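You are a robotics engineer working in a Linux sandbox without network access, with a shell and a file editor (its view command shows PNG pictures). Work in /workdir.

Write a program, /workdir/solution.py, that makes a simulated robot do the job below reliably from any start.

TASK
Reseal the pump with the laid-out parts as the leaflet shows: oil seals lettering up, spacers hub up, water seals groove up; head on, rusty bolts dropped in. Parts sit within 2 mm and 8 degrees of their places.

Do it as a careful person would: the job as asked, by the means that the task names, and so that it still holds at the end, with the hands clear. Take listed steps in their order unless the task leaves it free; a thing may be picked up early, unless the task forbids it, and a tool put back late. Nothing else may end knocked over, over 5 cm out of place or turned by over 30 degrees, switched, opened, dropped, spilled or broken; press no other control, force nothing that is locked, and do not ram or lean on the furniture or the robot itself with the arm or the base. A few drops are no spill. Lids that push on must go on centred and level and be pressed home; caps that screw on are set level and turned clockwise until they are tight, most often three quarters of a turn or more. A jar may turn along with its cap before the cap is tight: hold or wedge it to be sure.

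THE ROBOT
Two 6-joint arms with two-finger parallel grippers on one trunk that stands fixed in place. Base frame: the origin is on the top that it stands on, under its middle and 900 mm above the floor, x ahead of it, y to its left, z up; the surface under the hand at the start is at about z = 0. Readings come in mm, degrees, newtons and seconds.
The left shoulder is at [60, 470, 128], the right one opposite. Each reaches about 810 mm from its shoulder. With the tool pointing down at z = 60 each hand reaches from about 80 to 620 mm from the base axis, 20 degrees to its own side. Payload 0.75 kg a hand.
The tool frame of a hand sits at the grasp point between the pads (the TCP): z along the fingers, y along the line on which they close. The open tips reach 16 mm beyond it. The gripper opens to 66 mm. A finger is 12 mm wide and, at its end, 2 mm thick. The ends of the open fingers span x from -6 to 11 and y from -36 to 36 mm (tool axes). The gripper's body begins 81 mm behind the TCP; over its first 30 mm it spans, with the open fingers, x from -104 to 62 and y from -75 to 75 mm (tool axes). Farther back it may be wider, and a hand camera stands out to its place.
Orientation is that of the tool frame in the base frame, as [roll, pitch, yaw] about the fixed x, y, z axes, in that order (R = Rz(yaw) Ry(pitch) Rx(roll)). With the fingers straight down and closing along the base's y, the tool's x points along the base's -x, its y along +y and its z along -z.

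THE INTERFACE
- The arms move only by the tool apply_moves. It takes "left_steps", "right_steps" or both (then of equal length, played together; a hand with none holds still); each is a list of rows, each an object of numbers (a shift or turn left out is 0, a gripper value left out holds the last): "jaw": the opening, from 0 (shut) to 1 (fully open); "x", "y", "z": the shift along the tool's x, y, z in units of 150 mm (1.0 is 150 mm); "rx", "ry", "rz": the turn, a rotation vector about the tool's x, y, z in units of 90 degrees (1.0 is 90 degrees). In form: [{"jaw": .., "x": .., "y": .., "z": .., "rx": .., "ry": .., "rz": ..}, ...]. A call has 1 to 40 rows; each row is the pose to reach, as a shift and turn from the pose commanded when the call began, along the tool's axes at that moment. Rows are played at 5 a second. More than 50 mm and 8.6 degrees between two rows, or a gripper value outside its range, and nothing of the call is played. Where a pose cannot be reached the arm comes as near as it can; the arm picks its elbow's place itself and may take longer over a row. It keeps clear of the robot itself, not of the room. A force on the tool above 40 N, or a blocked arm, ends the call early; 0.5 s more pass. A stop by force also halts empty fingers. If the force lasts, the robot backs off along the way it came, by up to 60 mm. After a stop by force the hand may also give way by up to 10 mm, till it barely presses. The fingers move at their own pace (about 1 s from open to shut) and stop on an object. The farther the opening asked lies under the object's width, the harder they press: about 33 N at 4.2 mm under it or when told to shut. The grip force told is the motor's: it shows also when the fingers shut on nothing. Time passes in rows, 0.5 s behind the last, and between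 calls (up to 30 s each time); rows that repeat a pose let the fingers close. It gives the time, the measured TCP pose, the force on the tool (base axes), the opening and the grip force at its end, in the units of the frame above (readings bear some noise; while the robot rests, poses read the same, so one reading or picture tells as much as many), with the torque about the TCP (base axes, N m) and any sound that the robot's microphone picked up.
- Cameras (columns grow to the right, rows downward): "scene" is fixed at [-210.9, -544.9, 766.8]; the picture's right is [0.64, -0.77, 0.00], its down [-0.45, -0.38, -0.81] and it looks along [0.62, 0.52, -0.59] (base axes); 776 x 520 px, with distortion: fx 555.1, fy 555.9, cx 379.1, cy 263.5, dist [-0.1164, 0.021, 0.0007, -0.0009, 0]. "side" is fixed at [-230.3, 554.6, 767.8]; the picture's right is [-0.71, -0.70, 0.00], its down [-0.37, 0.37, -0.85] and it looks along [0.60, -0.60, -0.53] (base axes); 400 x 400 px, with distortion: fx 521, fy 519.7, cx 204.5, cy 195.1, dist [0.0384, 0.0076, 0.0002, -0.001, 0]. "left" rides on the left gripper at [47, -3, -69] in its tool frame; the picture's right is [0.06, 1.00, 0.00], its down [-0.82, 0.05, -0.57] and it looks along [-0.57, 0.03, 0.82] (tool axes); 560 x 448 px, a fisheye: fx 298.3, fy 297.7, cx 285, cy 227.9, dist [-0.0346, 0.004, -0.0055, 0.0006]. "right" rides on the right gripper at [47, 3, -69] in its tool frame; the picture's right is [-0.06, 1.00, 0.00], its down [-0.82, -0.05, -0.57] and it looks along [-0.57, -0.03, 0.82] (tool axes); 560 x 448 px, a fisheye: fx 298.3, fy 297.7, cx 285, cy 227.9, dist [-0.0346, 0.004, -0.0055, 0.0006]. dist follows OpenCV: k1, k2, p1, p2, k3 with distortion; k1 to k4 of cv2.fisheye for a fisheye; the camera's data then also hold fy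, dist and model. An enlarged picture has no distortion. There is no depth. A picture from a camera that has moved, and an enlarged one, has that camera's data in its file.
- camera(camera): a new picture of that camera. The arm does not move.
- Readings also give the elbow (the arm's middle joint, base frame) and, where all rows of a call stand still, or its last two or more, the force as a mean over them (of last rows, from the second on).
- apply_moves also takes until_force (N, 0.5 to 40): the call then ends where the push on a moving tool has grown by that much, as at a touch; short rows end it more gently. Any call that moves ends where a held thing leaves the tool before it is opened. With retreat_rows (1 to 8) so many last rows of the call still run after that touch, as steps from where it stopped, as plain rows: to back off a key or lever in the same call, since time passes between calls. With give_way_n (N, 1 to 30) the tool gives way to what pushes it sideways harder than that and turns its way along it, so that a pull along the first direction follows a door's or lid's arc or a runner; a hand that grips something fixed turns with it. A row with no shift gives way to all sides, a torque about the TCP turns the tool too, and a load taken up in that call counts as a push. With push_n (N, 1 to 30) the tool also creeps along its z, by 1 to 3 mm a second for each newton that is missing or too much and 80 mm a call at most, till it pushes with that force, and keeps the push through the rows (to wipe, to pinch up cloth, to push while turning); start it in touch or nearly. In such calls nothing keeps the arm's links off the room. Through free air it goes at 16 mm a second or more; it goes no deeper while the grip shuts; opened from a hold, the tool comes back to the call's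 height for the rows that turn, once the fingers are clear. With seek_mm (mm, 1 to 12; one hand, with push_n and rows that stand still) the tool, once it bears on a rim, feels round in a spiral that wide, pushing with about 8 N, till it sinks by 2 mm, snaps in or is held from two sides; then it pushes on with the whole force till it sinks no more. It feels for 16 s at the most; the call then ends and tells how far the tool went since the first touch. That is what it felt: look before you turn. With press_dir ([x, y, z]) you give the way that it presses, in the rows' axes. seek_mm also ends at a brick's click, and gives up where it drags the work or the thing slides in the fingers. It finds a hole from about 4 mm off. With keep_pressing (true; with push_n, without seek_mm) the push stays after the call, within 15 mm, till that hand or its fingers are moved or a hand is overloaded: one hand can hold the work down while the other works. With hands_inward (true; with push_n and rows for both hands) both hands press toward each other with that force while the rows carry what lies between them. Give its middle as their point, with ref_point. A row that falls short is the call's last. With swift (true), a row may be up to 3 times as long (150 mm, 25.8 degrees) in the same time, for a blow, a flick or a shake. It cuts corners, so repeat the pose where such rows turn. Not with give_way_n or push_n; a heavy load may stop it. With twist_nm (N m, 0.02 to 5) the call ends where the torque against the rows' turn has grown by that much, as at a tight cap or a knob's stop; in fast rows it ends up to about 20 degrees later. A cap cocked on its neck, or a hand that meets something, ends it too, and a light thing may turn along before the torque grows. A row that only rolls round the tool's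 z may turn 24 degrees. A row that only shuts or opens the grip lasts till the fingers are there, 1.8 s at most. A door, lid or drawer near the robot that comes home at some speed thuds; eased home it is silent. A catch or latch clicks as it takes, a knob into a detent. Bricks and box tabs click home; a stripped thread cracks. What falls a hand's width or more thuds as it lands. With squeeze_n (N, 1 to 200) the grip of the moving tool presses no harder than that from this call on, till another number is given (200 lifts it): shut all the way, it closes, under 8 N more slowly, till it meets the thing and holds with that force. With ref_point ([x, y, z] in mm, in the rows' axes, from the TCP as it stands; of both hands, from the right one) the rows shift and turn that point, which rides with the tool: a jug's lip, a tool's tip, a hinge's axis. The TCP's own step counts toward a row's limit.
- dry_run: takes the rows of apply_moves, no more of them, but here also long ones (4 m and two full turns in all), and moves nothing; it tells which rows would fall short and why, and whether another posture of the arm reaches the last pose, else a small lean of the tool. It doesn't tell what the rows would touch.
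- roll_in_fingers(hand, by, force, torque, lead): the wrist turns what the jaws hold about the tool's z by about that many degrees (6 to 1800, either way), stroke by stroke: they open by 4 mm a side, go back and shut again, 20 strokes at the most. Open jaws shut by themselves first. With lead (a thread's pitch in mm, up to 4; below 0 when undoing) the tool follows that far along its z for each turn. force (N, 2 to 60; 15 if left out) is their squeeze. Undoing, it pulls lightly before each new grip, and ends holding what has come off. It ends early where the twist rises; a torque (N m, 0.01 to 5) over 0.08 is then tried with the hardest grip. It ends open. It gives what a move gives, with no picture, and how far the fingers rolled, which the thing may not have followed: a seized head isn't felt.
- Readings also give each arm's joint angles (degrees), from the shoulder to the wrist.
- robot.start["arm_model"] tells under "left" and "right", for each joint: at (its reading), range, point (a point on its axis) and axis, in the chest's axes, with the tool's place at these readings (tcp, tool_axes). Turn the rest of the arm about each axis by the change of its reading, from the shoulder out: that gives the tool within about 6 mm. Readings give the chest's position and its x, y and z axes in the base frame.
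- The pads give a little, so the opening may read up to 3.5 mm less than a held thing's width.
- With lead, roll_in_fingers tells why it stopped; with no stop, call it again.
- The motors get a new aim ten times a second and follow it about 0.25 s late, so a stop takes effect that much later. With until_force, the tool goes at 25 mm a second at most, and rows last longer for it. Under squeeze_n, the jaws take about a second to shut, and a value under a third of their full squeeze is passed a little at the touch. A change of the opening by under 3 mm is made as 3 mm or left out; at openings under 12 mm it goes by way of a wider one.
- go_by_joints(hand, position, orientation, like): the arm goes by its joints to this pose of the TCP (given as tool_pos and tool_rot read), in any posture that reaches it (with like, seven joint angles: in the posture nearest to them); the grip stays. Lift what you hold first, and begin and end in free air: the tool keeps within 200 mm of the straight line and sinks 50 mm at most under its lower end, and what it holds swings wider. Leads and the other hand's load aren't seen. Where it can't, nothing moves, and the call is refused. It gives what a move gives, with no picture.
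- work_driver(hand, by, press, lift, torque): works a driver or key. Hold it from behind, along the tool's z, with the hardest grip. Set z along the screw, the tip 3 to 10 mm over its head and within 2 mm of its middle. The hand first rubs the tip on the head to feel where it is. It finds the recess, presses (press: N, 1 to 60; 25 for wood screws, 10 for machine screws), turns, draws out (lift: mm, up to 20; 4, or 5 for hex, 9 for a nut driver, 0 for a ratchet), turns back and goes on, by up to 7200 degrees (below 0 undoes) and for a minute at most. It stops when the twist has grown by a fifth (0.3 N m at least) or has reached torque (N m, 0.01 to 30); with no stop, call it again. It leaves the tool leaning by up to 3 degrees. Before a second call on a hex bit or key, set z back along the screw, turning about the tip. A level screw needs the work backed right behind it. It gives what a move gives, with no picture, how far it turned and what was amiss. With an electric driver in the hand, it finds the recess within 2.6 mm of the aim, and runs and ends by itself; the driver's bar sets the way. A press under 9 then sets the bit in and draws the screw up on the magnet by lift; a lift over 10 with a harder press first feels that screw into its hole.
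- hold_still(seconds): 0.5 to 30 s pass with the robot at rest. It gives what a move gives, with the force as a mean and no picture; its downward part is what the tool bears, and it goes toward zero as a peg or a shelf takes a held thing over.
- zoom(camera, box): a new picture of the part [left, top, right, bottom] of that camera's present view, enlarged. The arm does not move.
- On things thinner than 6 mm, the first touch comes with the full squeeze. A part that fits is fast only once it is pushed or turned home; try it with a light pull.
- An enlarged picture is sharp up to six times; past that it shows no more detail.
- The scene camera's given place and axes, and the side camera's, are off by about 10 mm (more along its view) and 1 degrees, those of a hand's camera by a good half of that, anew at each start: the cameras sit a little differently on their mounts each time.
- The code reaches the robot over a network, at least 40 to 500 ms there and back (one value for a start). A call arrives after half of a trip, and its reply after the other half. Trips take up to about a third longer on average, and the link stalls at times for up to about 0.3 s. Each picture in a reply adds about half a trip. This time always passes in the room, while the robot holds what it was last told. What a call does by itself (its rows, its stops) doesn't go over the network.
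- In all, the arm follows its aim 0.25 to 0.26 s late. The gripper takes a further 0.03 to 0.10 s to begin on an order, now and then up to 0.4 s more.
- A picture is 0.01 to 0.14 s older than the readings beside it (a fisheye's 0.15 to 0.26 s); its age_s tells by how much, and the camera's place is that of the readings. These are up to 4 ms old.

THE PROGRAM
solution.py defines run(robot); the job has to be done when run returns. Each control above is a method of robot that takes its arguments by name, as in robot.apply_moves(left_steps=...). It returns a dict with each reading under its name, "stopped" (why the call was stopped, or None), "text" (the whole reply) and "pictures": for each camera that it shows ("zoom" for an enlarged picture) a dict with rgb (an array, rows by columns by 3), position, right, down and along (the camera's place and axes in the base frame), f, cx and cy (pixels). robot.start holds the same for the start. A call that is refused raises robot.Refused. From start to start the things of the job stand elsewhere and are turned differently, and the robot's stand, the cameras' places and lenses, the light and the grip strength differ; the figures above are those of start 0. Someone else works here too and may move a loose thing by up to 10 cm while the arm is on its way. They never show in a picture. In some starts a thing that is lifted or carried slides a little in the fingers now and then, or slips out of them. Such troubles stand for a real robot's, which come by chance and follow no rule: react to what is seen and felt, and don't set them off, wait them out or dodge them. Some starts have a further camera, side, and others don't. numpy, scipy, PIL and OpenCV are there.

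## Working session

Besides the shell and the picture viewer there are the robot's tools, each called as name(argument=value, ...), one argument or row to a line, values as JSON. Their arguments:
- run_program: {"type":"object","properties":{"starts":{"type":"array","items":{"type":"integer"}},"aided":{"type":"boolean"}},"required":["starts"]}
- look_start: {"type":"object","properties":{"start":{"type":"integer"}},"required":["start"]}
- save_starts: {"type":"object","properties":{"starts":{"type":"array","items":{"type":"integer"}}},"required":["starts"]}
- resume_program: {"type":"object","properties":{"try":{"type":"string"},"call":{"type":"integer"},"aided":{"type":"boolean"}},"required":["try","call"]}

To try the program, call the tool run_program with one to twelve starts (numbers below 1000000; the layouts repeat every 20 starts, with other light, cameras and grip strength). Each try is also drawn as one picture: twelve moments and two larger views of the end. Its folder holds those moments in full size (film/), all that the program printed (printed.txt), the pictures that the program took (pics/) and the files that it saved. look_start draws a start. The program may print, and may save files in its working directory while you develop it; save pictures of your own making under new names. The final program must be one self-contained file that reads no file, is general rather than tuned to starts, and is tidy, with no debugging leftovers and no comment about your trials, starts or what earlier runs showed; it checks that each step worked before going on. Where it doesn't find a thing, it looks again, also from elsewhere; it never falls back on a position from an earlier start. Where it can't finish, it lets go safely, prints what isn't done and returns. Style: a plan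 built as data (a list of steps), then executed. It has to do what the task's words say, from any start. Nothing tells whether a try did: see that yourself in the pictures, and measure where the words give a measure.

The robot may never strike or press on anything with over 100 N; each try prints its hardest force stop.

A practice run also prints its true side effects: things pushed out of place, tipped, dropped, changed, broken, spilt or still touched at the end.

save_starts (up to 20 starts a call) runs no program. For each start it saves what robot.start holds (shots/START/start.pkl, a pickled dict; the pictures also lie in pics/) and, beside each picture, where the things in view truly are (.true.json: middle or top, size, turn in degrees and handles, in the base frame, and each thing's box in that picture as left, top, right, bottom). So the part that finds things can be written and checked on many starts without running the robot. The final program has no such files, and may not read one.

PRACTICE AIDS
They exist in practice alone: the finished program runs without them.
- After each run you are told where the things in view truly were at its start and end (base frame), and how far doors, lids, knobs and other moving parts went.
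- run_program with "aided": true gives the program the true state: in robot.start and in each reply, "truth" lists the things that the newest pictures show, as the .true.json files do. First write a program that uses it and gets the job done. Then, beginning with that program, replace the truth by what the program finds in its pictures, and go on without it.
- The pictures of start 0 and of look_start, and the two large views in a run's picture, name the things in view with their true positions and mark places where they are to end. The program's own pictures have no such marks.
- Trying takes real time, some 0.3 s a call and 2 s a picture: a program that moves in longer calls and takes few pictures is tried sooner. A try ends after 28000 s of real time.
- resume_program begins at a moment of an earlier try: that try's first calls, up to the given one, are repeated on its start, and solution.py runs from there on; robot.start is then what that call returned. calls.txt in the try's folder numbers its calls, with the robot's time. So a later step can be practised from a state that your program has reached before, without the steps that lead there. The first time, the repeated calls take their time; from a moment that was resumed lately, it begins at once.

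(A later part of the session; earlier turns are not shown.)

```bash
cd /workdir && cat dev/src/g_stock.py dev/src/h_handle.py dev/src/i_rings.py
```

```text
# ---------------------------------------------------------------- taking stock

NO_LOAD = np.zeros((0, 3))
SPACERS = ("scuffed spacer", "clean spacer", "clean spacer")


class Lost(Failed):
    """A part is not where it was thought to be."""


def cheapest(options):
    """Of tuples that begin with a cost, the one with the least finite cost, or None."""
    best = min(options, key=lambda option: option[0], default=(math.inf,))
    return best if best[0] < math.inf else None


class Workcell:
    """The two arms and what they know of the bench."""

    def __init__(self, robot):
        self.left, self.right = self.arms = [Arm(robot, hand) for hand in HANDS]
        self.parts, self.bench, self.pump, self.active = [], None, None, None
        self.level, self.surveys = 0.0, 0

    # -- moving about

    def use(self, arm):
        """Get the other arm out of the way."""
        if self.active not in (None, arm):
            park(self.active)
        self.active = arm

    def go(self, arm, goal, jaw=None, load=NO_LOAD, pace=35.0):
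        """Travel to a true pose, as low as the things on the way allow."""
        self.use(arm)
        clearance = Clearance(self.bench, max(arm.jaw, jaw or 0))
        for _ in range(3):
            for height in range(30, 250, 20):
                legs = arm.route(goal, height, pace)
                swing_over = arm.steps(legs[0][0], legs[1][0], 12, False)
                if clearance.passes([arm.true_pose(q) for q in swing_over], load):
                    break
            stopped = arm.follow(legs, jaw)
            if not stopped:
                return
            if "left the tool" in stopped:
                raise Lost("it slipped out of the fingers")
        raise Failed("the %s arm was stopped on its way" % arm.hand)

    def view(self, point, distance, arms=None, yaws=range(-180, 180, 15), slant=18.0):
        """Bring a hand camera to look at a point from about this slant; gives the arm."""
        clearance, options = Clearance(self.bench, OPEN), []
        for arm in arms or self.arms:
            for yaw in yaws:
                for lean in range(-40, 21, 10):
                    for aim in (TIP, TIP + 22 * EX):
                        sight = unit(aim - arm.mount.p)
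                        pose = pose_at(point, arm.mount.p + distance * sight, attitude(yaw, lean))
                        cost = arm.strain(arm.joints(pose)) + 0.6 * abs(angle_between(pose.rot @ sight, -UP) - slant)
                        if (cost < math.inf and clearance.passes([pose], NO_LOAD)
                                and clearance.shows(pose(arm.mount.p), point)):
                            far = np.abs(arm.joints(pose) - arm.q).max()
                            options.append((cost + 0.03 * far + 8 * (arm is not self.active), arm, pose))
        best = cheapest(options)
        if best is None:
            if distance > 260:
                raise Failed("no hand can get a view of %s" % np.round(point))
            return self.view(point, distance + 30, arms, yaws, slant)
        self.go(best[1], best[2], OPEN)
        return best[1]

    # -- the survey

    def survey(self):
        """Pictures of the whole bench; the first ones calibrate the arms, later ones come from elsewhere."""
        pictures = []
        if self.bench is None:
            for arm in self.arms:
                arm.take_command()
            self.active = self.left
        for arm in reversed(self.arms):
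            self.use(arm)
            for pose in survey_poses(arm, self.surveys):
                if self.bench is None:
                    arm.travel(pose, 150)
                else:
                    while not Clearance(self.bench, OPEN).passes([pose], NO_LOAD):
                        pose = pose.shifted(20 * UP)
                    if arm.margin(arm.joints(pose)) < 3:
                        continue
                    self.go(arm, pose, OPEN)
                pictures.append(arm.look())
        self.surveys += 1
        if self.bench is None:
            calibrate(self.arms, pictures)
        return pictures

    def take_stock(self):
        """Survey the bench and make out the parts that are new or have moved."""
        pictures = self.survey()
        chart = Map(pictures, self.level + 3)
        measured = self.pump is not None
        if not measured:
            middle, yaw, score = chart.pump()
            if score < 0.4:
                raise Lost("the pump was not found")
        pump = self.pump if measured else Pose(middle + PUMP_HEIGHT * UP, rot_z(yaw))
        before = [part for part in self.parts if not part.fitted]
        self.parts = [part for part in self.parts if part.fitted]
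        for seen in self.candidates(chart, pump):
            same = [part for part in before if part.kind.endswith(seen.kind) and radial(part.middle - seen.middle) < 7]
            self.parts.append(same[0] if same else seen)
        self.name_spacers(pictures)
        self.bench = Bench(chart, pump, self.parts)
        if not measured:
            self.measure_pump()
        self.name_seals()
        self.bench = Bench(chart, self.pump, self.parts)
        note("stock", [(p.kind, p.middle) for p in self.parts])

    def candidates(self, chart, pump):
        """What the map shows of loose parts, clear of the pump and the head."""
        def loose(spot):
            x, y, _ = pump.inv()(spot)
            return (abs(x) > 66 or not -97 < y < 140) and not any((np.abs(head.pose.inv()(spot))[:2] < (32, 68)).all()
                                                                  for head in heads)

        heads, table = [], self.level * UP
        middle, yaw, score = chart.head()
        if score > 0.45 and not self.count("head", fitted=True):
            heads.append(Part("head", Pose(middle + table, rot_z(yaw))))
        parts = list(heads)
        for kind, found, count in (("seal", chart.seals(), 9), ("spacer", chart.spacers(), 3), ("bolt", chart.bolts(), 5)):
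            found = [spot for spot in found if loose(spot[0])]
            for spot in [spot for spot in found if spot[1] > 0.45 * found[0][1]][:count - self.count(kind, fitted=True)]:
                parts.append(Part(kind, resting(kind, spot[0] + table, spot[2] if kind == "bolt" else 0)))
        return parts

    def count(self, kind, fitted=None):
        return sum(part.kind.endswith(kind) and fitted in (None, part.fitted) for part in self.parts)

    def name_spacers(self, pictures):
        """Of the spacers without a name, the dullest is the scuffed one if that is missing."""
        names = list(SPACERS)
        for part in self.parts:
            if part.kind in names:
                names.remove(part.kind)
        nameless = [(brassiness(pictures, part.pose.p), part) for part in self.parts if part.kind == "spacer"]
        note("spacers", [(b, p.pose.p) for b, p in nameless])
        if len(set(names)) == 1 or (len(nameless) == len(names) and not any(math.isnan(b) for b, _ in nameless)):
            for name, (_, part) in zip(names, sorted(nameless, key=lambda pair: pair[0])):
                part.kind = name

    def name_seals(self):
        """Look at the dark rings from close by, the likeliest first, till six seals are known."""
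        while self.count("oil seal") < 3 or self.count("water seal") < 3:
            nameless = [part for part in self.parts if part.kind == "seal"]
            if not nameless:
                break
            part = max(nameless[:max(1, 6 - self.count(" seal"))], key=lambda part: part.pose.p[1])
            fit, kind = see_seal(self.view(part.middle, 125).zoom(part.middle, 22), part.pose, 6)
            note("inspect", kind, part.pose.p, fit.pose.p, angle_between(fit.pose.rot[:, 2], UP), fit.share)
            part.kind, part.pose = kind or "seal", fit.pose
            if kind is None:
                self.parts.remove(part)
        self.parts[:] = [part for part in self.parts if part.kind != "seal"]
        levels = [part.pose.p[2] for part in self.parts if part.kind.endswith("seal") and not part.fitted]
        if len(levels) > 3:
            self.level = float(np.median(levels))

    def measure_pump(self):
        pictures, pump = [], self.bench.pump
        for yaw, slant, reach in ((-90, 17, 24), (-45, 27, 5)):
            self.view(pump.p, 175, [self.left], [heading(pump.rot[:, 0]) + yaw], slant)
            pictures.append(self.left.zoom(pump(np.r_[HOLES, PLUNGERS]), reach + 5))
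            fit = see_pump(pictures, pump, reach)
            pump = fit.pose
            note("pump", pump.p, heading(pump.rot[:, 0]), fit.share, [fit.share_of(k) for k in range(6)])
        if fit.share < 0.45:
            raise Lost("the pump's holes and plungers were not made out")
        self.pump = self.bench.pump = pump
        self.plungers = pump(PLUNGERS)
# ---------------------------------------------------------------- picking up and putting down

# For each shape: the width at which it is held, the fingertips' level on it, and the squeeze.
# A water seal is too soft for a squeeze: the fingers are set to its width.
GRIPS = {"oil seal": (20.0, 0.0, 12), "spacer": (18.5, 4.2, 15), "water seal": (20.25, 0.0, None), "bolt": (10.0, 0.0, 25)}
FITTING_LEANS = {"ring": range(-20, 11, 5), "bolt": (-45, -40, -35)}
CARRYING_LEANS = range(-40, 11, 5)


def grasp_pose(part, yaw, lean):
    """The tool's pose for taking a part, with the lower corner of the fingertips at their level."""
    rot, sine = attitude(yaw, lean), math.sin(math.radians(lean))
    if part.kind == "bolt":
        return pose_at(part.pose.p, TIP + (-3 * sine, 0, -5 + 3.3 * abs(sine)), rot)
    shift = 4.8 * np.clip(-sine / 0.57, -1, 1)
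    level = GRIPS[shape_of(part.kind)][1] + (6 - abs(shift)) * abs(sine)
    return pose_at(part.pose.p + level * UP, TIP + shift * EX, rot)


def load_points(part):
    """The lowest points of a held part, in the tool's frame."""
    return part.hold(np.outer((0, -BOLT_LENGTH), UP) if part.kind == "bolt" else 13 * spokes(4))


class Handler(Workcell):
    """Takes rings and bolts from the bench and moves them on it."""

    def best_grasp(self, part, arms, leans, clearance=None):
        """Cost, arm, yaw and lean of the best way to take a part; None if there is none."""
        clearance = clearance or Clearance(self.bench, GRIPS[shape_of(part.kind)][0] + 9, part)
        yaws = range(-180, 180, 10)
        if part.kind == "bolt":
            yaws = [heading(-part.pose.rot[:, 2]) + back for back in (0, 180)[:1 + (leans is CARRYING_LEANS)]]
        options = []
        for arm in arms:
            for yaw in yaws:
                for lean in leans:
                    pose = grasp_pose(part, yaw, lean)
                    cost = arm.strain(arm.joints(pose)) + 0.15 * abs(lean) * (part.kind != "bolt")
                    if cost < math.inf:
                        options.append((cost + clearance.cost(pose), arm, yaw, lean))
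        return cheapest(options)

    def relocate(self, part, picture):
        """Find a part on the bench anew in a close picture."""
        shape = shape_of(part.kind)
        fit = see_bolt(picture, part.pose, 6) if shape == "bolt" else see_ring(picture, shape, part.pose, 6)
        note("relocate", part.kind, fit.pose.p, fit.pose.p - part.pose.p, angle_between(fit.pose.rot[:, 2], UP), fit.share)
        if fit.share < 0.45:
            raise Lost("the %s is not where it lay" % part.kind)
        part.pose = fit.pose

    def pick(self, part, arm, yaw, lean):
        width, level, _ = GRIPS[shape_of(part.kind)]
        goal = grasp_pose(part, yaw, lean)
        back = goal.rot @ unit(arm.mount.p - TIP)
        self.go(arm, goal.shifted(min(22 / back[2], 36) * back), width + 16)
        self.relocate(part, arm.zoom(part.middle, 30 if part.kind == "bolt" else 21))
        if part.kind == "bolt":
            yaw += wrap(2 * (heading(part.pose.rot[:, 2]) - yaw)) / 2
        goal = grasp_pose(part, yaw, lean)
        arm.follow([(arm.above(goal, 11), 12, True)], width + 9)
        arm.align(TIP, goal(TIP), 1.0, 6)
        arm.lower(TIP, goal(TIP)[2] - 1.2 * (level == 0))
        note("down", arm.true_pose()(TIP) - goal(TIP), yaw, lean)
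        self.take(part, arm)

    def take(self, part, arm):
        """Close the fingers on a part that is between them, and lift it."""
        width, _, squeeze = GRIPS[shape_of(part.kind)]
        arm.grip(0 if squeeze else OPT.get("ask", width), squeeze_n=squeeze or 200)
        note("grip", arm.jaw, arm.reading[arm.hand + "_gripper_force"])
        part.hold = arm.true_pose().inv() @ part.pose
        part.hold.p[1] = 0
        arm.move(arm.true_pose().shifted(5 * UP), arm.true_pose().shifted(20 * UP), pace=5)
        self.check_hold(part, arm, arm.zoom(arm.true_pose()(load_points(part)), 9))

    def check_hold(self, part, arm, picture):
        """Measure how a part sits in the fingers."""
        shape = shape_of(part.kind)
        fit = see_held_bolt(picture, part.hold) if shape == "bolt" else see_held_ring(picture, shape, part.hold)
        hold = picture.tool.inv() @ fit.pose
        note("hold", part.kind, hold.p, hold.p - part.hold.p, angle_between(hold.rot[:, 2], part.hold.rot[:, 2]), fit.share, "jaw", arm.jaw)
        if arm.jaw < GRIPS[shape][0] - 4 or fit.share < 0.3:
            raise Lost("the %s is not in the fingers" % part.kind)
        part.hold = hold

    def free_spot(self, part, arm):
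        """The pose on the bench to which an arm can bring the part it holds and where the left hand takes it well."""
        room, clearance = self.bench.room(), Clearance(self.bench, GRIPS[shape_of(part.kind)][0] + 9)
        bolt, options = part.kind == "bolt", []
        for x, y, way in product(range(130, 500, 12), range(-60, 440, 12), range(0, 360, 30)):
            laid = Part(part.kind, resting(part.kind, vec(x, y, self.level), way))
            gap = self.bench.under(room, laid.pose(np.outer((0, -17, -34) if bolt else (0,), UP))).min()
            if gap > 20:
                pose = laid.pose @ part.hold.inv()
                again = grasp_pose(laid, way + 180, -40) if bolt else grasp_pose(laid, heading(laid.pose.p - self.left.kin.shoulder), 0)
                cost = (0.5 * arm.strain(arm.joints(pose)) + 0.5 * self.left.strain(self.left.joints(again))
                        + max(0, 38 - gap) + 0.01 * radial(laid.pose.p - arm.true_pose().p))
                options.append((cost, laid.pose, pose, again))
        options = sorted(options, key=lambda option: option[0])[:200]
        best = cheapest((cost + clearance.cost(pose) + clearance.cost(again), laid) for cost, laid, pose, again in options)
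        if best is None:
            raise Failed("there is no free spot for the %s" % part.kind)
        return best[1]

    def put_down(self, part, arm):
        laid = self.free_spot(part, arm)
        goal = laid @ part.hold.inv()
        self.go(arm, goal.shifted(12 * UP), load=load_points(part))
        arm.lower(TIP, goal(TIP)[2] - 1.5)
        part.pose, part.hold = Pose(np.r_[arm.true_pose()(part.hold.p)[:2], laid.p[2]], laid.rot), None
        note("put down", part.pose.p, (goal(TIP) - arm.true_pose()(TIP)))
        arm.grip(arm.jaw + 10, squeeze_n=200)
        arm.move(arm.true_pose().shifted(20 * UP), pace=8)

    def fetch(self, part):
        """Get a part into the left hand, held as it has to be for fitting."""
        leans = FITTING_LEANS["bolt" if part.kind == "bolt" else "ring"]
        for moves in range(4):
            direct = self.best_grasp(part, [self.left], leans)
            carry = self.best_grasp(part, self.arms, CARRYING_LEANS)
            note("fetch", part.kind, part.pose.p, direct and (direct[0],) + direct[2:], carry and (carry[0], carry[1].hand) + carry[2:])
            if direct and (carry is None or direct[0] < carry[0] + 15 + 10 * moves):
                return self.pick(part, *direct[1:])
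            if carry is None:
                break
            self.pick(part, *carry[1:])
            self.put_down(part, carry[1])
        raise Failed("no hand can take the %s" % part.kind)
# ---------------------------------------------------------------- fitting the rings

SEATS = {"oil seal": 0.0, "spacer": 4.6, "water seal": 12.7}  # above the pump's top
# The way of a ring onto a plunger's top: mm toward its low side, mm up, share of its tilt.
HOOK = [(2.5, 3.5, 1), (2.2, 0.9, 1), (-2, 0.7, 1), (-2, -0.5, 0.5), (-1.5, -1.8, 0)]


class RingFitter(Handler):
    """Threads rings on the plungers."""

    def thread(self, part, index):
        """Hook the bore of a tilted ring over the plunger, level it, and let go."""
        arm, shape, ahead = self.left, shape_of(part.kind), -self.pump.rot[:, 1]
        low = -self.pump.rot[:, 0] if shape in OPT.get("side", ()) else ahead

        def ring_at(toward, up, tilt):
            rot = attitude(heading(ahead), math.degrees(math.asin(part.hold.rot[0, 2])))
            rot = turn(np.cross(UP, low) * tilt) @ swing(rot @ part.hold.rot[:, 2], UP) @ rot
            return pose_at(self.plungers[index] + toward * low + up * UP, part.hold.p, rot)

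        self.go(arm, ring_at(0, 16, 11).shifted(16 * ahead), load=load_points(part))
        picture = arm.zoom([self.plungers[index], arm.true_pose()(part.hold.p)], 15)
        self.check_hold(part, arm, picture)
        fit = see_plunger(picture, self.pump, index, SEATS[shape])
        note("plunger", index, self.pump.inv()(fit.pose.p), fit.share)
        if fit.share > 0.3:
            self.plungers[index] = fit.pose.p
        depth = self.plungers[index, 2] - self.pump.p[2] - SEATS[shape]
        steps = OPT["path"](shape, depth)
        path = [ring_at(*step) for step in steps]
        arm.move(ring_at(steps[0][0], 13, steps[0][2]), ring_at(steps[0][0], 9, steps[0][2]), pace=6)
        arm.align(part.hold.p, path[0](part.hold.p), OPT.get("within", 0.6), 8)
        arm.move(*path, pace=1.5)
        note("hooked", arm.true_pose()(part.hold.p) - self.plungers[index])
        arm.zoom(self.plungers[index], 17)
        arm.grip(arm.jaw + 6, squeeze_n=200)
        part.hold = None
        arm.move(arm.true_pose().shifted(10 * UP), pace=5)

    def is_seated(self, part, index):
        """Look how a ring sits on its plunger."""
        arm, top, shape = self.left, self.plungers[index], shape_of(part.kind)
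        seat = np.r_[top[:2], self.pump.p[2] + SEATS[shape]]
        middle = (seat + top) / 2
        arm.move(pose_at(middle, TIP + 38 * unit(TIP - arm.mount.p), attitude(heading(-self.pump.rot[:, 1]), -5)), jaw=40, pace=12)
        fit = see_threaded_ring(arm.zoom(middle, 22), shape, top, seat[2])
        tilt = angle_between(fit.pose.rot[:, 2], UP)
        note("RESULT", shape, index, fit.pose.p - seat, "tilt", tilt, int(heading(fit.pose.rot[:, 2])), fit.share)
        if fit.share < 0.45:
            raise Lost("the %s is not on its plunger" % part.kind)
        part.pose = fit.pose
        if top[2] - seat[2] > 4:
            return fit.pose.p[2] < seat[2] + 1.2
        return fit.pose.p[2] < seat[2] + 1.0 and tilt < 3.5 and radial(fit.pose.p - seat) < 0.9

    def take_off(self, part):
        """Take a ring that hangs askew on a plunger, the fingers closing along the line about which it is tilted."""
        arm, axis = self.left, part.pose.rot[:, 2]
        yaw = heading(-self.pump.rot[:, 1])
        if angle_between(axis, UP) > 6:
            yaw = min(heading(axis), heading(-axis), key=lambda way: abs(wrap(way - yaw - 40)))
        rot = swing(UP, unit(axis + UP) if angle_between(axis, UP) > 15 else axis) @ attitude(yaw)
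        goal = pose_at(part.pose.p + GRIPS[shape_of(part.kind)][1] * axis, TIP + 0.6 * EY, rot)
        arm.move(goal.shifted(28 * UP), goal.shifted(10 * UP), jaw=GRIPS[shape_of(part.kind)][0] + 7, pace=10)
        arm.align(TIP, goal(TIP), 0.5, 6)
        arm.lower(TIP, goal(TIP)[2])
        self.take(part, arm)

    def fit_ring(self, part, index):
        self.fetch(part)
        for _ in range(6):
            self.thread(part, index)
            if self.is_seated(part, index):
                part.fitted = True
                return
            self.take_off(part)
            if angle_between(part.hold.rot[:, 2], -UP) > 22 or abs(part.hold.rot[1, 2]) > 0.1:
                self.put_down(part, self.left)
                self.fetch(part)
        raise Failed("the %s does not go onto its plunger" % part.kind)
```

```bash
cd /workdir && cat dev/src/j_head.py dev/src/k_bolts.py dev/src/z_plan.py
```

```text
# ---------------------------------------------------------------- fitting the head

HEAD_WEIGHT = 11.0
TOWER_GRIP = 37.5 * UP  # where the fingertips take the middle tower
TOWER_WIDTH = 26.0
SHOULDER_TORQUE = 11.6  # N m with which the shoulder still lifts
PLATE = np.array([(x, y, 0) for x in np.linspace(-29, 29, 6) for y in np.linspace(-66, 66, 12)])


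def tower_grasp(side, lean, askew=0.0, roll=0.0):
    """The tool's pose in the head's frame; the fingers close across the head's width."""
    return pose_at(TOWER_GRIP, TIP, rot_z(side) @ turn((roll, 0, 0)) @ attitude(askew, lean))


def shoulder_torque(arm, pose):
    """What the arm's own weight and the head's ask of the shoulder."""
    elbow, wrist, tool = arm.kin.frames(arm.kin.inverse(pose))
    weights = 20.6 * (elbow - arm.kin.shoulder) + 12.5 * (wrist - elbow) + 4.35 * (tool.p - wrist)
    out = rot_z(heading(wrist - arm.kin.shoulder))[:, 0]
    return (weights + 10.3 * (tool(TIP) - arm.kin.shoulder)) @ out / 1000


def swung(arm, pose, rise, waist, twist):
    """A tool's pose after the elbow has raised the wrist, the waist has turned and the hand has swung round the wrist."""
    elbow, wrist, _ = arm.kin.frames(arm.kin.inverse(pose))
    z = wrist[2] - elbow[2] + rise
    wrist = elbow + unit((wrist - elbow) * [1, 1, 0]) * math.sqrt(arm.kin.fore ** 2 - z ** 2) + z * UP
    wrist = arm.kin.shoulder + rot_z(waist) @ (wrist - arm.kin.shoulder)
    return pose_at(wrist, -arm.kin.hand * UP, rot_z(waist + twist) @ pose.rot)


class HeadFitter(RingFitter):
    """Brings the head within the shoulder's strength and sets it on the pump."""

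    def find_head(self, part):
        """Look at the head on the bench; gives whether its fifth boss was made out."""
        self.view(part.middle, 170, [self.left], slant=10)
        picture = self.left.zoom(part.pose(HOLES + BOSS_HEIGHT * UP), 26)
        fit, lead = see_head(picture, part.pose, 16)
        note("head", fit.pose.p, fit.pose.p - part.pose.p, heading(fit.pose.rot[:, 0]), fit.share, lead, [fit.share_of(k) for k in range(7)])
        if fit.share < 0.5:
            raise Lost("the head is not where it stood")
        part.pose = fit.pose
        return lead > 12

    def carrying_grasp(self, part):
        """A grasp in which the left arm can lift the head and set it on the pump; None if there is none."""
        arm, clearance, options = self.left, Clearance(self.bench, 42, part), []
        for side in (-90, 90):
            for lean in range(-20, 16, 5):
                grasp = tower_grasp(side, lean)
                poses = [part.pose @ grasp, self.pump @ grasp]
                poses += [poses[0].shifted(130 * UP), poses[1].shifted(40 * UP)]
                cost = sum(arm.strain(arm.joints(pose)) for pose in poses) / 2 + 0.3 * abs(lean + 5)
                if cost < math.inf and max(shoulder_torque(arm, pose) for pose in poses) < SHOULDER_TORQUE:
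                    options.append((cost + clearance.cost(poses[0]), grasp))
        best = cheapest(options)

    def hops(self, part):
        """Grasps, and turns of waist and hand that bring the head to a free spot nearer by; the best first."""
        arm, room, clearance = self.left, self.bench.room(part), Clearance(self.bench, 42, part)
        turns = [(waist, twist) for waist in range(-60, 31, 3) for twist in range(-160, 161, 10)]
        by_waist, by_both = (np.array([rot_z(waist + k * twist).T for waist, twist in turns]) for k in (0, 1))
        options = []
        for side, lean, askew, roll in product((-90, 90), range(-42, -11, 6), (-14, -7, 0, 7, 14), (-10, -5, 0, 5, 10)):
            grasp = tower_grasp(side, lean, askew, roll)
            pose = part.pose @ grasp
            q = arm.joints(pose)
            if arm.margin(q) < 3 or q[ELBOW] < 36 or clearance.cost(pose) > 0:
                continue
            wrist = pose(-arm.kin.hand * UP)
            plate = ((wrist - arm.kin.shoulder) @ by_waist)[:, None] + (part.pose(PLATE) - wrist) @ by_both
            reach, gap = radial(plate.mean(1)), self.bench.under(room, plate + arm.kin.shoulder).min(1)
            cost = (np.maximum(0, reach - 400) * 0.5 + np.maximum(0, 16 - gap) * 2 + np.abs(turns) @ (0.1, 0.04)
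                    + 0.5 * max(0, 60 - q[ELBOW]) + 0.2 * abs(lean) + 0.5 * abs(askew) + 0.9 * abs(roll))
            nearer = reach < radial(part.pose.p - arm.kin.shoulder) - 30
            options += [(cost[k], grasp, *turns[k]) for k in np.flatnonzero(nearer & (gap > 7))]
        return [option[1:] for option in sorted(options, key=lambda option: option[0])]

    def plan_hop(self, part):
        """The grasp, the rise and the turns of the best hop whose way is clear."""
        arm, clearance = self.left, Clearance(self.bench, 42, part)
        for grasp, waist, twist in self.hops(part):
            start, load = part.pose @ grasp, grasp.inv()(PLATE)
            end = swung(arm, start, 0, waist, twist)
            if arm.margin(arm.joints(end)) < 6 or clearance.cost(end) > 0:
                continue
            for rise in (26, 38, 52):
                path = [swung(arm, start, rise, waist * t, twist * t) for t in np.linspace(0, 1, 24)]
                joints = np.array([q for q in map(arm.joints, path) if arm.margin(q) > 3])
                if len(joints) < len(path) or np.abs(np.diff(joints, axis=0)).max() > 25:
                    break
                if clearance.passes(path, load):
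                    return grasp, rise, waist, twist
        raise Failed("there is no way to bring the head nearer")

    def take_head(self, part, grasp):
        arm = self.left
        goal = part.pose @ grasp
        self.go(arm, goal.shifted(-34 * goal.rot[:, 2]), 44)
        arm.move(goal.shifted(-10 * goal.rot[:, 2]), goal, pace=6)
        arm.align(TIP, goal(TIP), 1.0, 4)
        arm.grip(0, squeeze_n=200)
        part.hold = arm.true_pose().inv() @ part.pose
        note("took head", arm.jaw, part.pose.inv()(arm.true_pose()(TIP)))
        self.check_head_held()

    def check_head_held(self):
        if abs(self.left.jaw - TOWER_WIDTH) > 3:
            raise Lost("the head is not in the fingers")

    def let_go_of_head(self, part):
        arm = self.left
        arm.load = 0.0
        arm.grip(None)
        arm.grip(44, squeeze_n=200)
        pose = arm.true_pose() @ part.hold
        part.pose, part.hold = Pose(pose.p, rot_z(heading(pose.rot[:, 0]))), None
        arm.move(arm.true_pose().shifted(-34 * arm.true_pose().rot[:, 2]), pace=8)

    def hop(self, part):
        """Far out the shoulder cannot lift the head, but it can hold still while the other joints move it."""
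        arm = self.left
        grasp, rise, waist, twist = self.plan_hop(part)
        note("hop", rise, waist, twist, arm.joints(part.pose @ grasp))
        self.take_head(part, grasp)
        start, level = arm.true_pose(), part.pose.p[2]
        arm.load = HEAD_WEIGHT
        for extra in (0, 4, 8, 14):
            arm.move(swung(arm, start, rise + extra, 0, 0), pace=5, rest=2)
            note("lifted", (arm.true_pose() @ part.hold).p - part.pose.p, arm.q, arm.reading["left_ft_force"], arm.jaw)
            if arm.true_pose()(TIP)[2] > start(TIP)[2] + rise - 5:
                break
        else:
            raise Lost("the head did not come up")
        lifted = arm.true_pose()
        count = 2 + int(max(abs(waist + twist) / 4, abs(twist) / 4, abs(waist)))
        eased = (1 - np.cos(np.linspace(0, math.pi, count)[1:])) / 2
        arm.move(*[swung(arm, lifted, 0, waist * t, twist * t) for t in eased], rest=2)
        note("swung", (arm.true_pose() @ part.hold).p, arm.q, arm.reading["left_ft_force"], arm.jaw)
        arm.look()
        self.check_head_held()
        above = arm.true_pose()
        arm.move(swung(arm, above, level - 4 - (above @ part.hold).p[2], 0, 0), pace=4, rest=2)
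        note("set down", (arm.true_pose() @ part.hold).p, arm.q)
        self.let_go_of_head(part)
        part.pose.p[2] = level

    def set_head_on(self, part):
        arm = self.left
        load = part.hold(PLATE)

        def head_at(offset):
            return self.pump.shifted(self.pump.rot @ offset) @ part.hold.inv()

        arm.load = HEAD_WEIGHT
        arm.move(arm.true_pose().shifted(25 * UP), pace=5)
        note("lifted", (arm.true_pose() @ part.hold).p - part.pose.p, arm.q, arm.reading["left_ft_force"], arm.jaw)
        self.go(arm, head_at(vec(-70, 0, 36)), load=load, pace=18)
        self.check_head_held()
        arm.look()
        picture = arm.zoom(np.r_[self.pump(HOLES), (arm.true_pose() @ part.hold)(HOLES + BOSS_HEIGHT * UP)], 12)
        fit = see_held_head(picture, part.hold)
        hold = picture.tool.inv() @ fit.pose
        note("head in hand", (part.hold.inv() @ hold).p, turn_of((part.hold.inv() @ hold).rot), fit.share, [fit.share_of(k) for k in range(7)])
        if fit.share > 0.4:
            part.hold = hold
        fit = Fit([picture], pump_outline, self.pump, (1, 1, 1, 0.1, 0.1, 0.3), reaches=(8, 6, 4, 3), least=0.03)
        note("pump beside head", fit.pose.p - self.pump.p, turn_of(self.pump.rot.T @ fit.pose.rot), fit.share, [fit.share_of(k) for k in range(6)])
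        arm.move(head_at(vec(0, 0, 32)), pace=8)
        arm.move(head_at(vec(0, 0, 24)), pace=3)
        for z in (24, 11, -3):
            if z < 24:
                arm.move(head_at(z * UP), pace=2, rest=2)
            if z > 0:
                arm.align(part.hold.p, self.pump(z * UP), 0.6, 6)
            off = self.pump.inv() @ arm.true_pose() @ part.hold
            note("over pump", z, off.p, turn_of(off.rot), arm.reading["left_ft_force"])
        arm.look()
        self.let_go_of_head(part)

    def fit_head(self, part):
        for _ in range(4):
            known = self.find_head(part)
            grasp = self.carrying_grasp(part) if known else None
            if grasp:
                break
            self.hop(part)
        else:
            raise Failed("the head could not be brought within reach")
        self.take_head(part, grasp)
        self.set_head_on(part)
        self.find_head(part)
        off = self.pump.inv() @ part.pose
        note("RESULT head", off.p, turn_of(off.rot))
        part.fitted = True
# ---------------------------------------------------------------- dropping the bolts in

class BoltFitter(HeadFitter):
    """Drops bolts into the head's bosses."""

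    def upright_way(self, part, boss):
        """The turn about its axis at which the left hand best holds a bolt upright over a boss."""
        arm, clearance, options = self.left, Clearance(self.bench, 18), []
        for way in range(0, 360, 10):
            poses = [Pose(boss + (BOLT_LENGTH + z) * UP, rot_z(way)) @ part.hold.inv() for z in (10, -14)]
            cost = sum(arm.strain(arm.joints(pose)) for pose in poses) / 2
            if cost < math.inf:
                options.append((cost + clearance.cost(poses[1]), way))
        best = cheapest(options)
        if best is None:
            raise Failed("the hand cannot hold a bolt over its hole")
        return best[1]

    def insert(self, part, boss):
        arm, way = self.left, self.upright_way(part, boss)

        def tip_at(point):
            return Pose(point + BOLT_LENGTH * UP, rot_z(way)) @ part.hold.inv()

        aside = unit(-tip_at(boss).rot[:, 2] * [1, 1, 0])
        self.go(arm, tip_at(boss + 30 * aside + 14 * UP), load=load_points(part))
        picture = arm.zoom(np.r_[[boss], arm.true_pose()(load_points(part))], 9)
        self.check_hold(part, arm, picture)
        fit = see_boss(picture, Pose(boss, LEVEL))
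        note("boss", fit.pose.p - boss, fit.share, "aside", heading(aside), arm.q)
        if fit.share > 0.4:
            boss = fit.pose.p
        tip = part.hold(-BOLT_LENGTH * UP)
        arm.move(tip_at(boss + 12 * UP), tip_at(boss + 5 * UP), pace=6)
        for offset in np.r_[[0 * UP, 0 * UP], 0.8 * spokes(5)]:
            arm.align(tip, boss + offset, 0.4, 8)
            arm.lower(tip, boss[2] - 5, 1.5, rest=2)
            note("tip", offset, arm.true_pose()(tip) - boss)
            arm.zoom(boss, 16)
            if arm.true_pose()(tip)[2] < boss[2] - 3:
                break
            arm.lower(tip, boss[2] + 5)
        arm.lower(tip, boss[2] - 14, 2.5)
        note("deep", arm.true_pose()(tip) - boss)
        arm.grip(18, squeeze_n=200)
        part.hold = None
        arm.move(arm.true_pose().shifted(14 * UP + 14 * aside), pace=6)
        fit = see_standing_bolt(arm.zoom(boss + 10 * UP, 22), boss)
        note("RESULT bolt", fit.pose.p - boss, fit.share)
        part.pose = fit.pose

    def fit_bolt(self, part, index):
        head = next(part for part in self.parts if part.kind == "head")
        self.fetch(part)
        self.insert(part, head.pose(HOLES[index] + BOSS_HEIGHT * UP))
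        part.fitted = True
# ---------------------------------------------------------------- the plan

class Mechanic(BoltFitter):
    pass


PLAN = ([(Mechanic.fit_ring, "oil seal", index) for index in range(3)]
        + [(Mechanic.fit_ring, kind, index) for index, kind in enumerate(SPACERS)]
        + [(Mechanic.fit_ring, "water seal", index) for index in range(3)])
```

```bash
cd /workdir && cat dev/devlib.py dev/exp8.py dev/exp9.py dev/sub.py dev/pics.py dev/multi.py; ls runs
```

```text
import sys, pickle, time, os, glob, types, builtins, json
import numpy as np
np.set_printoptions(suppress=True,linewidth=200,precision=2)
def source(): return '\n\n'.join(open(f).read().rstrip()+'\n' for f in sorted(glob.glob('/workdir/dev/src/*.py')))
def load():
    m=types.ModuleType('sol'); src=source(); fn='/tmp/sol_%d.py'%(hash(src)%10**8); open(fn,'w').write(src); exec(compile(src,fn,'exec'),m.__dict__); sys.modules['sol']=m; return m
class Proxy:
    """logs every call to log.pkl (a stream)"""
    def __init__(s,robot):
        s._r=robot; s.start=robot.start; s.Refused=robot.Refused; s._f=open('log.pkl','wb'); s.n=0; s._dump(('start',{},robot.start)); s.out=open('out.txt','w')
    def _dump(s,e):
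        import cv2
        n,k,r=e; r=dict(r)
        if r.get('pictures'): r['pictures']={c:dict(p,rgb=cv2.imencode('.png',p['rgb'],[cv2.IMWRITE_PNG_COMPRESSION,1])[1]) for c,p in r['pictures'].items()}
        pickle.dump((n,k,r),s._f); s._f.flush()
    def say(s,*a): builtins.print('[%d]'%s.n,*a,file=s.out,flush=True)
    def __getattr__(s,name):
        def f(**k):
            t=time.time(); r=getattr(s._r,name)(**k); s.n+=1; s._dump((name,k,dict(r,real=time.time()-t)))
            if r.get('stopped'): s.say('STOPPED',r['stopped'])
            return r
        return f
def readlog(run):
    import cv2
    f=open(f'/workdir/runs/{run}/log.pkl','rb'); L=[]
    while True:
        try: L.append(pickle.load(f))
        except Exception: break
    return L
def dec(r):
    import cv2
    r=dict(r)
    if r.get('pictures'): r['pictures']={c:dict(p,rgb=cv2.imdecode(p['rgb'],1)) for c,p in r['pictures'].items()}
    return r
class Fake:
    def __init__(s,L): s.start=dec(L[0][2]); s.Refused=Exception
def rebuild(S,run,upto=None):
    """arms and pictures of a logged run (pictures carry .n, the call number)"""
    L=readlog(run); rb=Fake(L); arms={h:S.Arm(rb,h) for h in S.HANDS}; P=[]
    for n,(name,k,r) in enumerate(L[:upto]):
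        if n==0: continue
        if 'left_tool_pos' in r:
            for a in arms.values(): a.note(r)
        if name in('camera','zoom') and k['camera'] in arms:
            p=S.Picture(list(dec(r)['pictures'].values())[0],arms[k['camera']]); p.n=n; P.append(p)
    return L,arms,P
def truth(i):
    T={}
    for c in ['scene','left','right','side']:
        for th in json.load(open(f'/workdir/shots/{i%20}/pics/000_{c}.true.json'))['things']: T[(th['name'],tuple(th['centre']))]=th
    return list(T.values())
def calibrated(S,run,upto=None):
    """rebuild + calibration from the first 20 survey pictures, cached"""
    L,arms,P=rebuild(S,run,upto); f=f'/workdir/runs/{run}/cal.pkl'
    if not os.path.exists(f):
        sv=[]
        for h in S.HANDS: sv+=[p for p in P if p.arm is arms[h] and p.dist is not None][:len(S.SURVEY)]
        X=S.calibrate(list(arms.values()),sv); savecal(arms.values(),f,X)
    loadcal(S,arms.values(),f)
    for p in P: p.locate()
    for a in arms.values():
        own=[p for p in P if p.arm is a and p.dist is not None][:len(S.SURVEY)]
        if len(own)==len(S.SURVEY): a.open_view=S.open_view(own)
    return L,arms,P
def savecal(arms,f,X=None):
    pickle.dump(dict({a.hand:(a.offset,a.mount.p,a.mount.rot,a.given_mount.p,a.given_mount.rot,a.given_bias) for a in arms},X=X),open(f,'wb'))
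def loadcal(S,arms,f):
    C=pickle.load(open(f,'rb'))
    for a in arms:
        c=C[a.hand]; a.offset=c[0]; a.mount=S.Pose(c[1],c[2]); a.given_mount=S.Pose(c[3],c[4]); a.given_bias=c[5]
    return C.get('X')
def show(ims,out='/tmp/m.png',cols=2,scale=1.0):
    sys.path.insert(0,'/workdir'); from mont import mont
    mont([np.ascontiguousarray(np.clip(i[...,::-1] if i.ndim==3 else i,0,255).astype(np.uint8)) for i in ims],out,cols,scale)
def gam(im,g=0.55): return (255*(np.clip(im,0,255)/255.)**g).astype(np.uint8)
def draw(p,outs,g=0.55,im=None,col=(0,255,0),sc=1):
    import cv2
    if im is None:
        im=gam(p.rgb,g).copy()
        if sc!=1: im=cv2.resize(im,None,fx=sc,fy=sc,interpolation=cv2.INTER_CUBIC)
    for o in (outs if isinstance(outs,list) else [outs]):
        for u,v in zip(p.project(o.points),o.visible):
            if v and np.abs(u).max()<3000: cv2.circle(im,tuple(np.int32(((u+0.5)*sc-0.5)*8).tolist()),8,col,-1,cv2.LINE_AA,3)
    return im
def commands(S,L,hand):
    """commanded pose after each call, None where unknown"""
    from scipy.spatial.transform import Rotation
    out=[]; c=None
    for name,k,r in L:
        if name=='go_by_joints' and k['hand']==hand: c=S.Pose(k['position'],Rotation.from_euler('xyz',k['orientation'],degrees=True).as_matrix())
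        if name=='apply_moves' and hand+'_steps' in k and c is not None:
            w=k[hand+'_steps'][-1]; c=c@S.Pose(150*np.array([w[a] for a in 'xyz']),S.turn(90*np.array([w['r'+a] for a in 'xyz'])))
            if r['stopped'] or 'out of reach' in r['text']: c=None
        out.append(c)
    return out
def fmt(a):
    if isinstance(a,(float,np.floating)): return '%.2f'%a
    if isinstance(a,(list,tuple)): return '['+' '.join(map(fmt,a))+']'
    return str(a)
def begin(S,robot):
    r=Proxy(robot); S.note=lambda *a: r.say(*map(fmt,a)); return r
def checkpoint(w,r,tag):
    for a in w.arms: a.robot=None
    pickle.dump(w,open('ck_%s.pkl'%tag,'wb'))
    for a in w.arms: a.robot=r
    r.say('CHECKPOINT',tag)
def restore(S,r,run,tag):
    w=pickle.load(open(f'/workdir/runs/{run}/ck_{tag}.pkl','rb'))
    for a in w.arms: a.robot=r
    savecal(w.arms,'cal.pkl')
    return w
def which():
    import re
    return int(re.search(r'start(\d+)',os.getcwd())[1])
import sys; sys.path.insert(0,'/workdir/dev')
from devlib import *
S=load(); S.OPT=OPT={}
from sol import *
note=lambda *a: S.note(*a)
def hinge(shape,depth,drag=2.0):
    T=float(np.clip(5.6*depth-4,6,30)); s=T/30
    return [(2.5,3.5,T),(2.2,0.9*s,T),(-drag,0.7*s-(1-s)*1.2,T),(-drag,-0.5-(1-s),T/2),(-0.75*drag,-1.8-(1-s)*0.7,0)]
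def nearest(w,kind): return min([p for p in w.parts if p.kind==kind and not p.fitted],key=lambda p:S.radial(p.middle-w.left.kin.shoulder))
def retrying(w,f,kind,*a):
    for _ in range(3):
        try: return f(nearest(w,kind),*a)
        except S.Lost as e:
            note('RESULT lost',e); w.active.load=0; w.active.grip(40,squeeze_n=200)
            for p in w.parts: p.hold=None
            w.active.move(w.active.true_pose().shifted(20*UP)); w.take_stock()
def rings(w,r):
    OPT['path']=hinge
    for i in range(3): retrying(w,w.fit_ring,'oil seal',i)
    for i in range(3): retrying(w,w.fit_ring,SPACERS[i],i)
    checkpoint(w,r,1); OPT['side']=['water seal']
    for i in (1,2,0):
        part=nearest(w,'water seal'); w.fetch(part)
        for k,drag in enumerate((1.5,0.8,1.5)):
            OPT['path']=partial(hinge,drag=drag); note('RESULT next drag',drag)
            w.thread(part,i); ok=w.is_seated(part,i)
            if k==2 and ok: part.fitted=True; break
            w.take_off(part)
            if not ok: w.put_down(part,w.left); w.fetch(part)
        else:
            w.put_down(part,w.left); retrying(w,w.fit_ring,'water seal',i)
    checkpoint(w,r,2)
def head(w,r):
    retrying(w,w.fit_head,'head'); checkpoint(w,r,3)
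    for i in range(5): retrying(w,w.fit_bolt,'bolt',i)
def run(robot):
    r=begin(S,robot); w=S.Mechanic(r)
    try: w.take_stock()
    finally: savecal(w.arms,'cal.pkl')
    checkpoint(w,r,0)
    if which() in (3,4,8,14): rings(w,r)
    head(w,r)
import sys; sys.path.insert(0,'/workdir/dev')
from devlib import *
S=load(); S.OPT=OPT={}
from sol import *
note=lambda *a: S.note(*a)
def hinge(shape,depth,drag=2.0):
    T=float(np.clip(5.6*depth-4,6,30)); s=T/30
    return [(2.5,3.5,T),(2.2,0.9*s,T),(-drag,0.7*s-(1-s)*1.2,T),(-drag,-0.5-(1-s),T/2),(-0.75*drag,-1.8-(1-s)*0.7,0)]
def nearest(w,kind): return min([p for p in w.parts if p.kind==kind and not p.fitted],key=lambda p:S.radial(p.middle-w.left.kin.shoulder))
def retrying(w,f,kind,*a):
    for _ in range(3):
        try: return f(nearest(w,kind),*a)
        except (S.Lost,ValueError) as e:
            note('RESULT lost',e); w.active.load=0; w.active.grip(40,squeeze_n=200)
            for p in w.parts: p.hold=None
            w.active.move(w.active.true_pose().shifted(20*UP)); w.take_stock()
def place(w,part,index,var):
    arm,shape,ahead=w.left,'water seal',-w.pump.rot[:,1]
    low=ahead if var=='fb' else -w.pump.rot[:,0]
    def ring_at(toward,up,tilt):
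        rot=attitude(heading(ahead),math.degrees(math.asin(part.hold.rot[0,2])))
        rot=turn(np.cross(UP,low)*tilt)@swing(rot@part.hold.rot[:,2],UP)@rot
        return pose_at(w.plungers[index]+toward*low+up*UP,part.hold.p,rot)
    w.go(arm,ring_at(0,16,11 if var!='lay' else 0).shifted(16*ahead),load=load_points(part))
    pic=arm.zoom([w.plungers[index],arm.true_pose()(part.hold.p)],15); w.check_hold(part,arm,pic)
    f=see_plunger(pic,w.pump,index,12.7)
    if f.share>0.3: w.plungers[index]=f.pose.p
    depth=w.plungers[index,2]-w.pump.p[2]-12.7
    T=float(np.clip(5.6*depth-4,5,18)); s=T/18
    if var=='fb': steps,after=hinge(shape,depth,1.5),[]
    if var=='side': steps,after=[(2,3,T),(1.8,0.3*s-0.6*(1-s),T),(-1.5,-0.9,T),(-1.5,-1.8,0)],[(-4.5,-1.8,0),(-4.5,-0.5,0)]
    if var=='early': steps,after=[(2,3,T),(1.8,0.3*s-0.6*(1-s),T),(-1.0,-0.9,T)],[(-4,-0.9,T),(-4.5,-1.2,0),(-4.5,-1.2,-4)]
    if var=='lay': steps,after=[(0.8,3,0),(0.8,-1.2,0)],[(-4.5,-1.2,0),(-4.5,0,0)]
    path=[ring_at(*st) for st in steps]
    arm.move(ring_at(steps[0][0],13,steps[0][2]),ring_at(steps[0][0],8,steps[0][2]),pace=6)
    arm.align(part.hold.p,path[0](part.hold.p),0.5,8); arm.move(*path,pace=1.5)
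    end=arm.true_pose()(part.hold.p)-w.plungers[index]; jaw=arm.jaw
    arm.zoom(w.plungers[index],17)
    arm.grip(arm.jaw+4.5,squeeze_n=200)
    if after:
        arm.zoom(w.plungers[index],17); arm.move(*[ring_at(*st) for st in after],pace=1.2); 
        note('pushed',arm.true_pose()(part.hold.p)-w.plungers[index],arm.jaw); arm.zoom(w.plungers[index],17)
        arm.move(ring_at(0,after[-1][1],0),pace=2,jaw=arm.jaw+4)
    part.hold=None; arm.move(arm.true_pose().shifted(10*UP),pace=5)
    return 'depth %.1f jaw %.1f end %s'%(depth,jaw,end)
def nudge(w,part,index,rise):
    arm,top=w.left,w.plungers[index]; ax=part.pose.rot[:,2]
    low=unit((ax*10+(part.pose.p-top))*[1,1,0]); h=heading(-w.pump.rot[:,1])
    yaw=min(heading(low)+90,heading(low)-90,key=lambda y:abs(wrap(y-h-30))); rot=attitude(yaw)
    at=lambda t,z: pose_at(top+t*low+z*UP,TIP+0.6*EY,rot)
    arm.move(at(1.5,24),at(1.5,8),jaw=26,pace=10); arm.align(TIP,at(1.5,-4)(TIP),0.7,4); arm.lower(TIP,top[2]-4)
    arm.zoom(top,17)
    arm.move(at(-4.5,-4),at(-4.5,-4+rise),pace=1.2); arm.zoom(top,17); arm.move(at(0,-4+rise),at(0,10),pace=4)
def state(w,part,index):
    d=part.pose.p-np.r_[w.plungers[index,:2],w.pump.p[2]+12.7]; ax=part.pose.rot[:,2]
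    return '%s tilt %.0f to %.0f'%(np.round(d,1),angle_between(ax,UP),heading(ax))
def run(robot):
    r=begin(S,robot); w=S.Mechanic(r)
    try: w.take_stock()
    finally: savecal(w.arms,'cal.pkl')
    OPT['path']=hinge
    for i in range(3): retrying(w,w.fit_ring,'oil seal',i)
    for i in range(3): retrying(w,w.fit_ring,SPACERS[i],i)
    checkpoint(w,r,1); part=None; lost=0
    for n in range(16):
        var=('fb','side','early','lay')[(n+which())%4]; index=(1,2,0)[n%3]; OPT['ask']=20.5 if var=='fb' else 20.0
        try:
            if part is None or part.hold is None:
                if part is None: part=nearest(w,'water seal')
                for k in range(3):
                    try: w.fetch(part); break
                    except S.Lost as e: note('TRIAL pickfail',OPT['ask'],w.active.jaw,e); part.hold=None; OPT['ask']-=0.3
                else: raise S.Lost('pick')
            info=place(w,part,index,var); ok=w.is_seated(part,index); note('TRIAL',var,index,'OK  ' if ok else 'HANG',state(w,part,index),info)
            for k in range(3):
                if ok or angle_between(part.pose.rot[:,2],UP)>40: break
                rise=(1.5,0,-1.5)[(n//4+k)%3]; nudge(w,part,index,rise); ok=w.is_seated(part,index); note('TRIAL   nudge',rise,'OK  ' if ok else 'HANG',state(w,part,index))
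            OPT['ask']=19.6
            for k in range(3):
                try: w.take_off(part); break
                except S.Lost: part.hold=None; note('TRIAL   takeoff failed'); w.is_seated(part,index); OPT['ask']-=1
            else: raise S.Lost('take off')
            w.put_down(part,w.left)
        except S.Lost as e:
            note('TRIAL lost',e); w.active.grip(40,squeeze_n=200); w.parts.remove(part); part=None; lost+=1; w.active.move(w.active.true_pose().shifted(20*UP))
            if lost==3: return
def sub(f,a,b):
    f='/workdir/dev/src/'+f; s=open(f).read(); assert s.count(a)==1,(s.count(a),a); open(f,'w').write(s.replace(a,b))
def redef(f,name,text):
    """replace a def (function or method) by new text"""
    import re
    f='/workdir/dev/src/'+f; L=open(f).read().split('\n')
    i=[k for k,l in enumerate(L) if re.match(r'\s*def %s\('%name,l)]; assert len(i)==1,(name,i); i=i[0]
    ind=len(L[i])-len(L[i].lstrip()); j=i+1
    while j<len(L) and (not L[j].strip() or len(L[j])-len(L[j].lstrip())>ind): j+=1
    while not L[j-1].strip(): j-=1
    open(f,'w').write('\n'.join(L[:i]+(text.strip('\n').split('\n') if text.strip() else [])+L[j+(not text.strip()):]))
import sys; sys.path.insert(0,'/workdir/dev')
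from devlib import *
import cv2
run=sys.argv[1]; L=readlog(run); sel=sys.argv[2] if len(sys.argv)>2 else '0-9999'
cols=int(sys.argv[3]) if len(sys.argv)>3 else 5; sc=float(sys.argv[4]) if len(sys.argv)>4 else 0.6
ns=[]
for s in sel.split(','):
    a=s.split('-'); ns+=range(int(a[0]),min(int(a[-1])+1,len(L)))
ims=[]
for n in ns:
    if L[n][2].get('pictures') and n:
        im=gam(list(dec(L[n][2])['pictures'].values())[0]['rgb']).copy()
        im=cv2.copyMakeBorder(im,0,max(0,560-im.shape[0]),0,max(0,560-im.shape[1]),0)[:560,:560].copy()
        cv2.putText(im,str(n),(8,34),0,1.2,(0,80,255),3); ims.append(im)
show(ims,'/tmp/m.png',cols,sc)
import sys; sys.path.insert(0,'/workdir/dev')
from devlib import *
import cv2
cols,sc=int(sys.argv[1]),float(sys.argv[2]); ims=[]
for a in sys.argv[3:]:
    run,sel=a.split(':'); L=readlog(run); ns=[]
    for s in sel.split(','):
        b=s.split('-'); ns+=range(int(b[0]),min(int(b[-1])+1,len(L)))
    for n in ns:
        if L[n][2].get('pictures') and n:
            im=gam(list(dec(L[n][2])['pictures'].values())[0]['rgb']).copy()
            im=cv2.copyMakeBorder(im,0,max(0,560-im.shape[0]),0,max(0,560-im.shape[1]),0)[:560,:560].copy()
            cv2.putText(im,run.split('start')[1]+':'+str(n),(8,34),0,1.2,(0,80,255),3); ims.append(im)
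show(ims,'/tmp/m.png',cols,sc)
002_start0
003_start0
004_start0
004_start1
005_start0
006_start0
006_start1
006_start14
006_start8
007_start0
008_start0
009_start0
009_start1
010_start0
010_start1
010_start8
011_start0
012_start0
013_start0
013_start1
013_start14
013_start8
014_start0
014_start1
014_start8
015_start8
016_start8
017_start8
018_start0
018_start8
019_start8
020_start10
020_start2
020_start3
020_start4
020_start5
020_start6
020_start7
020_start9
021_start11
021_start12
021_start13
021_start15
021_start16
021_start17
021_start18
021_start19
022_start0
022_start12
023_start12
023_start16
023_start17
024_start12
024_start16
024_start17
025_start0
025_start1
025_start10
025_start11
025_start14
025_start4
025_start8
026_start1
026_start16
026_start17
026_start3
026_start4
026_start6
```

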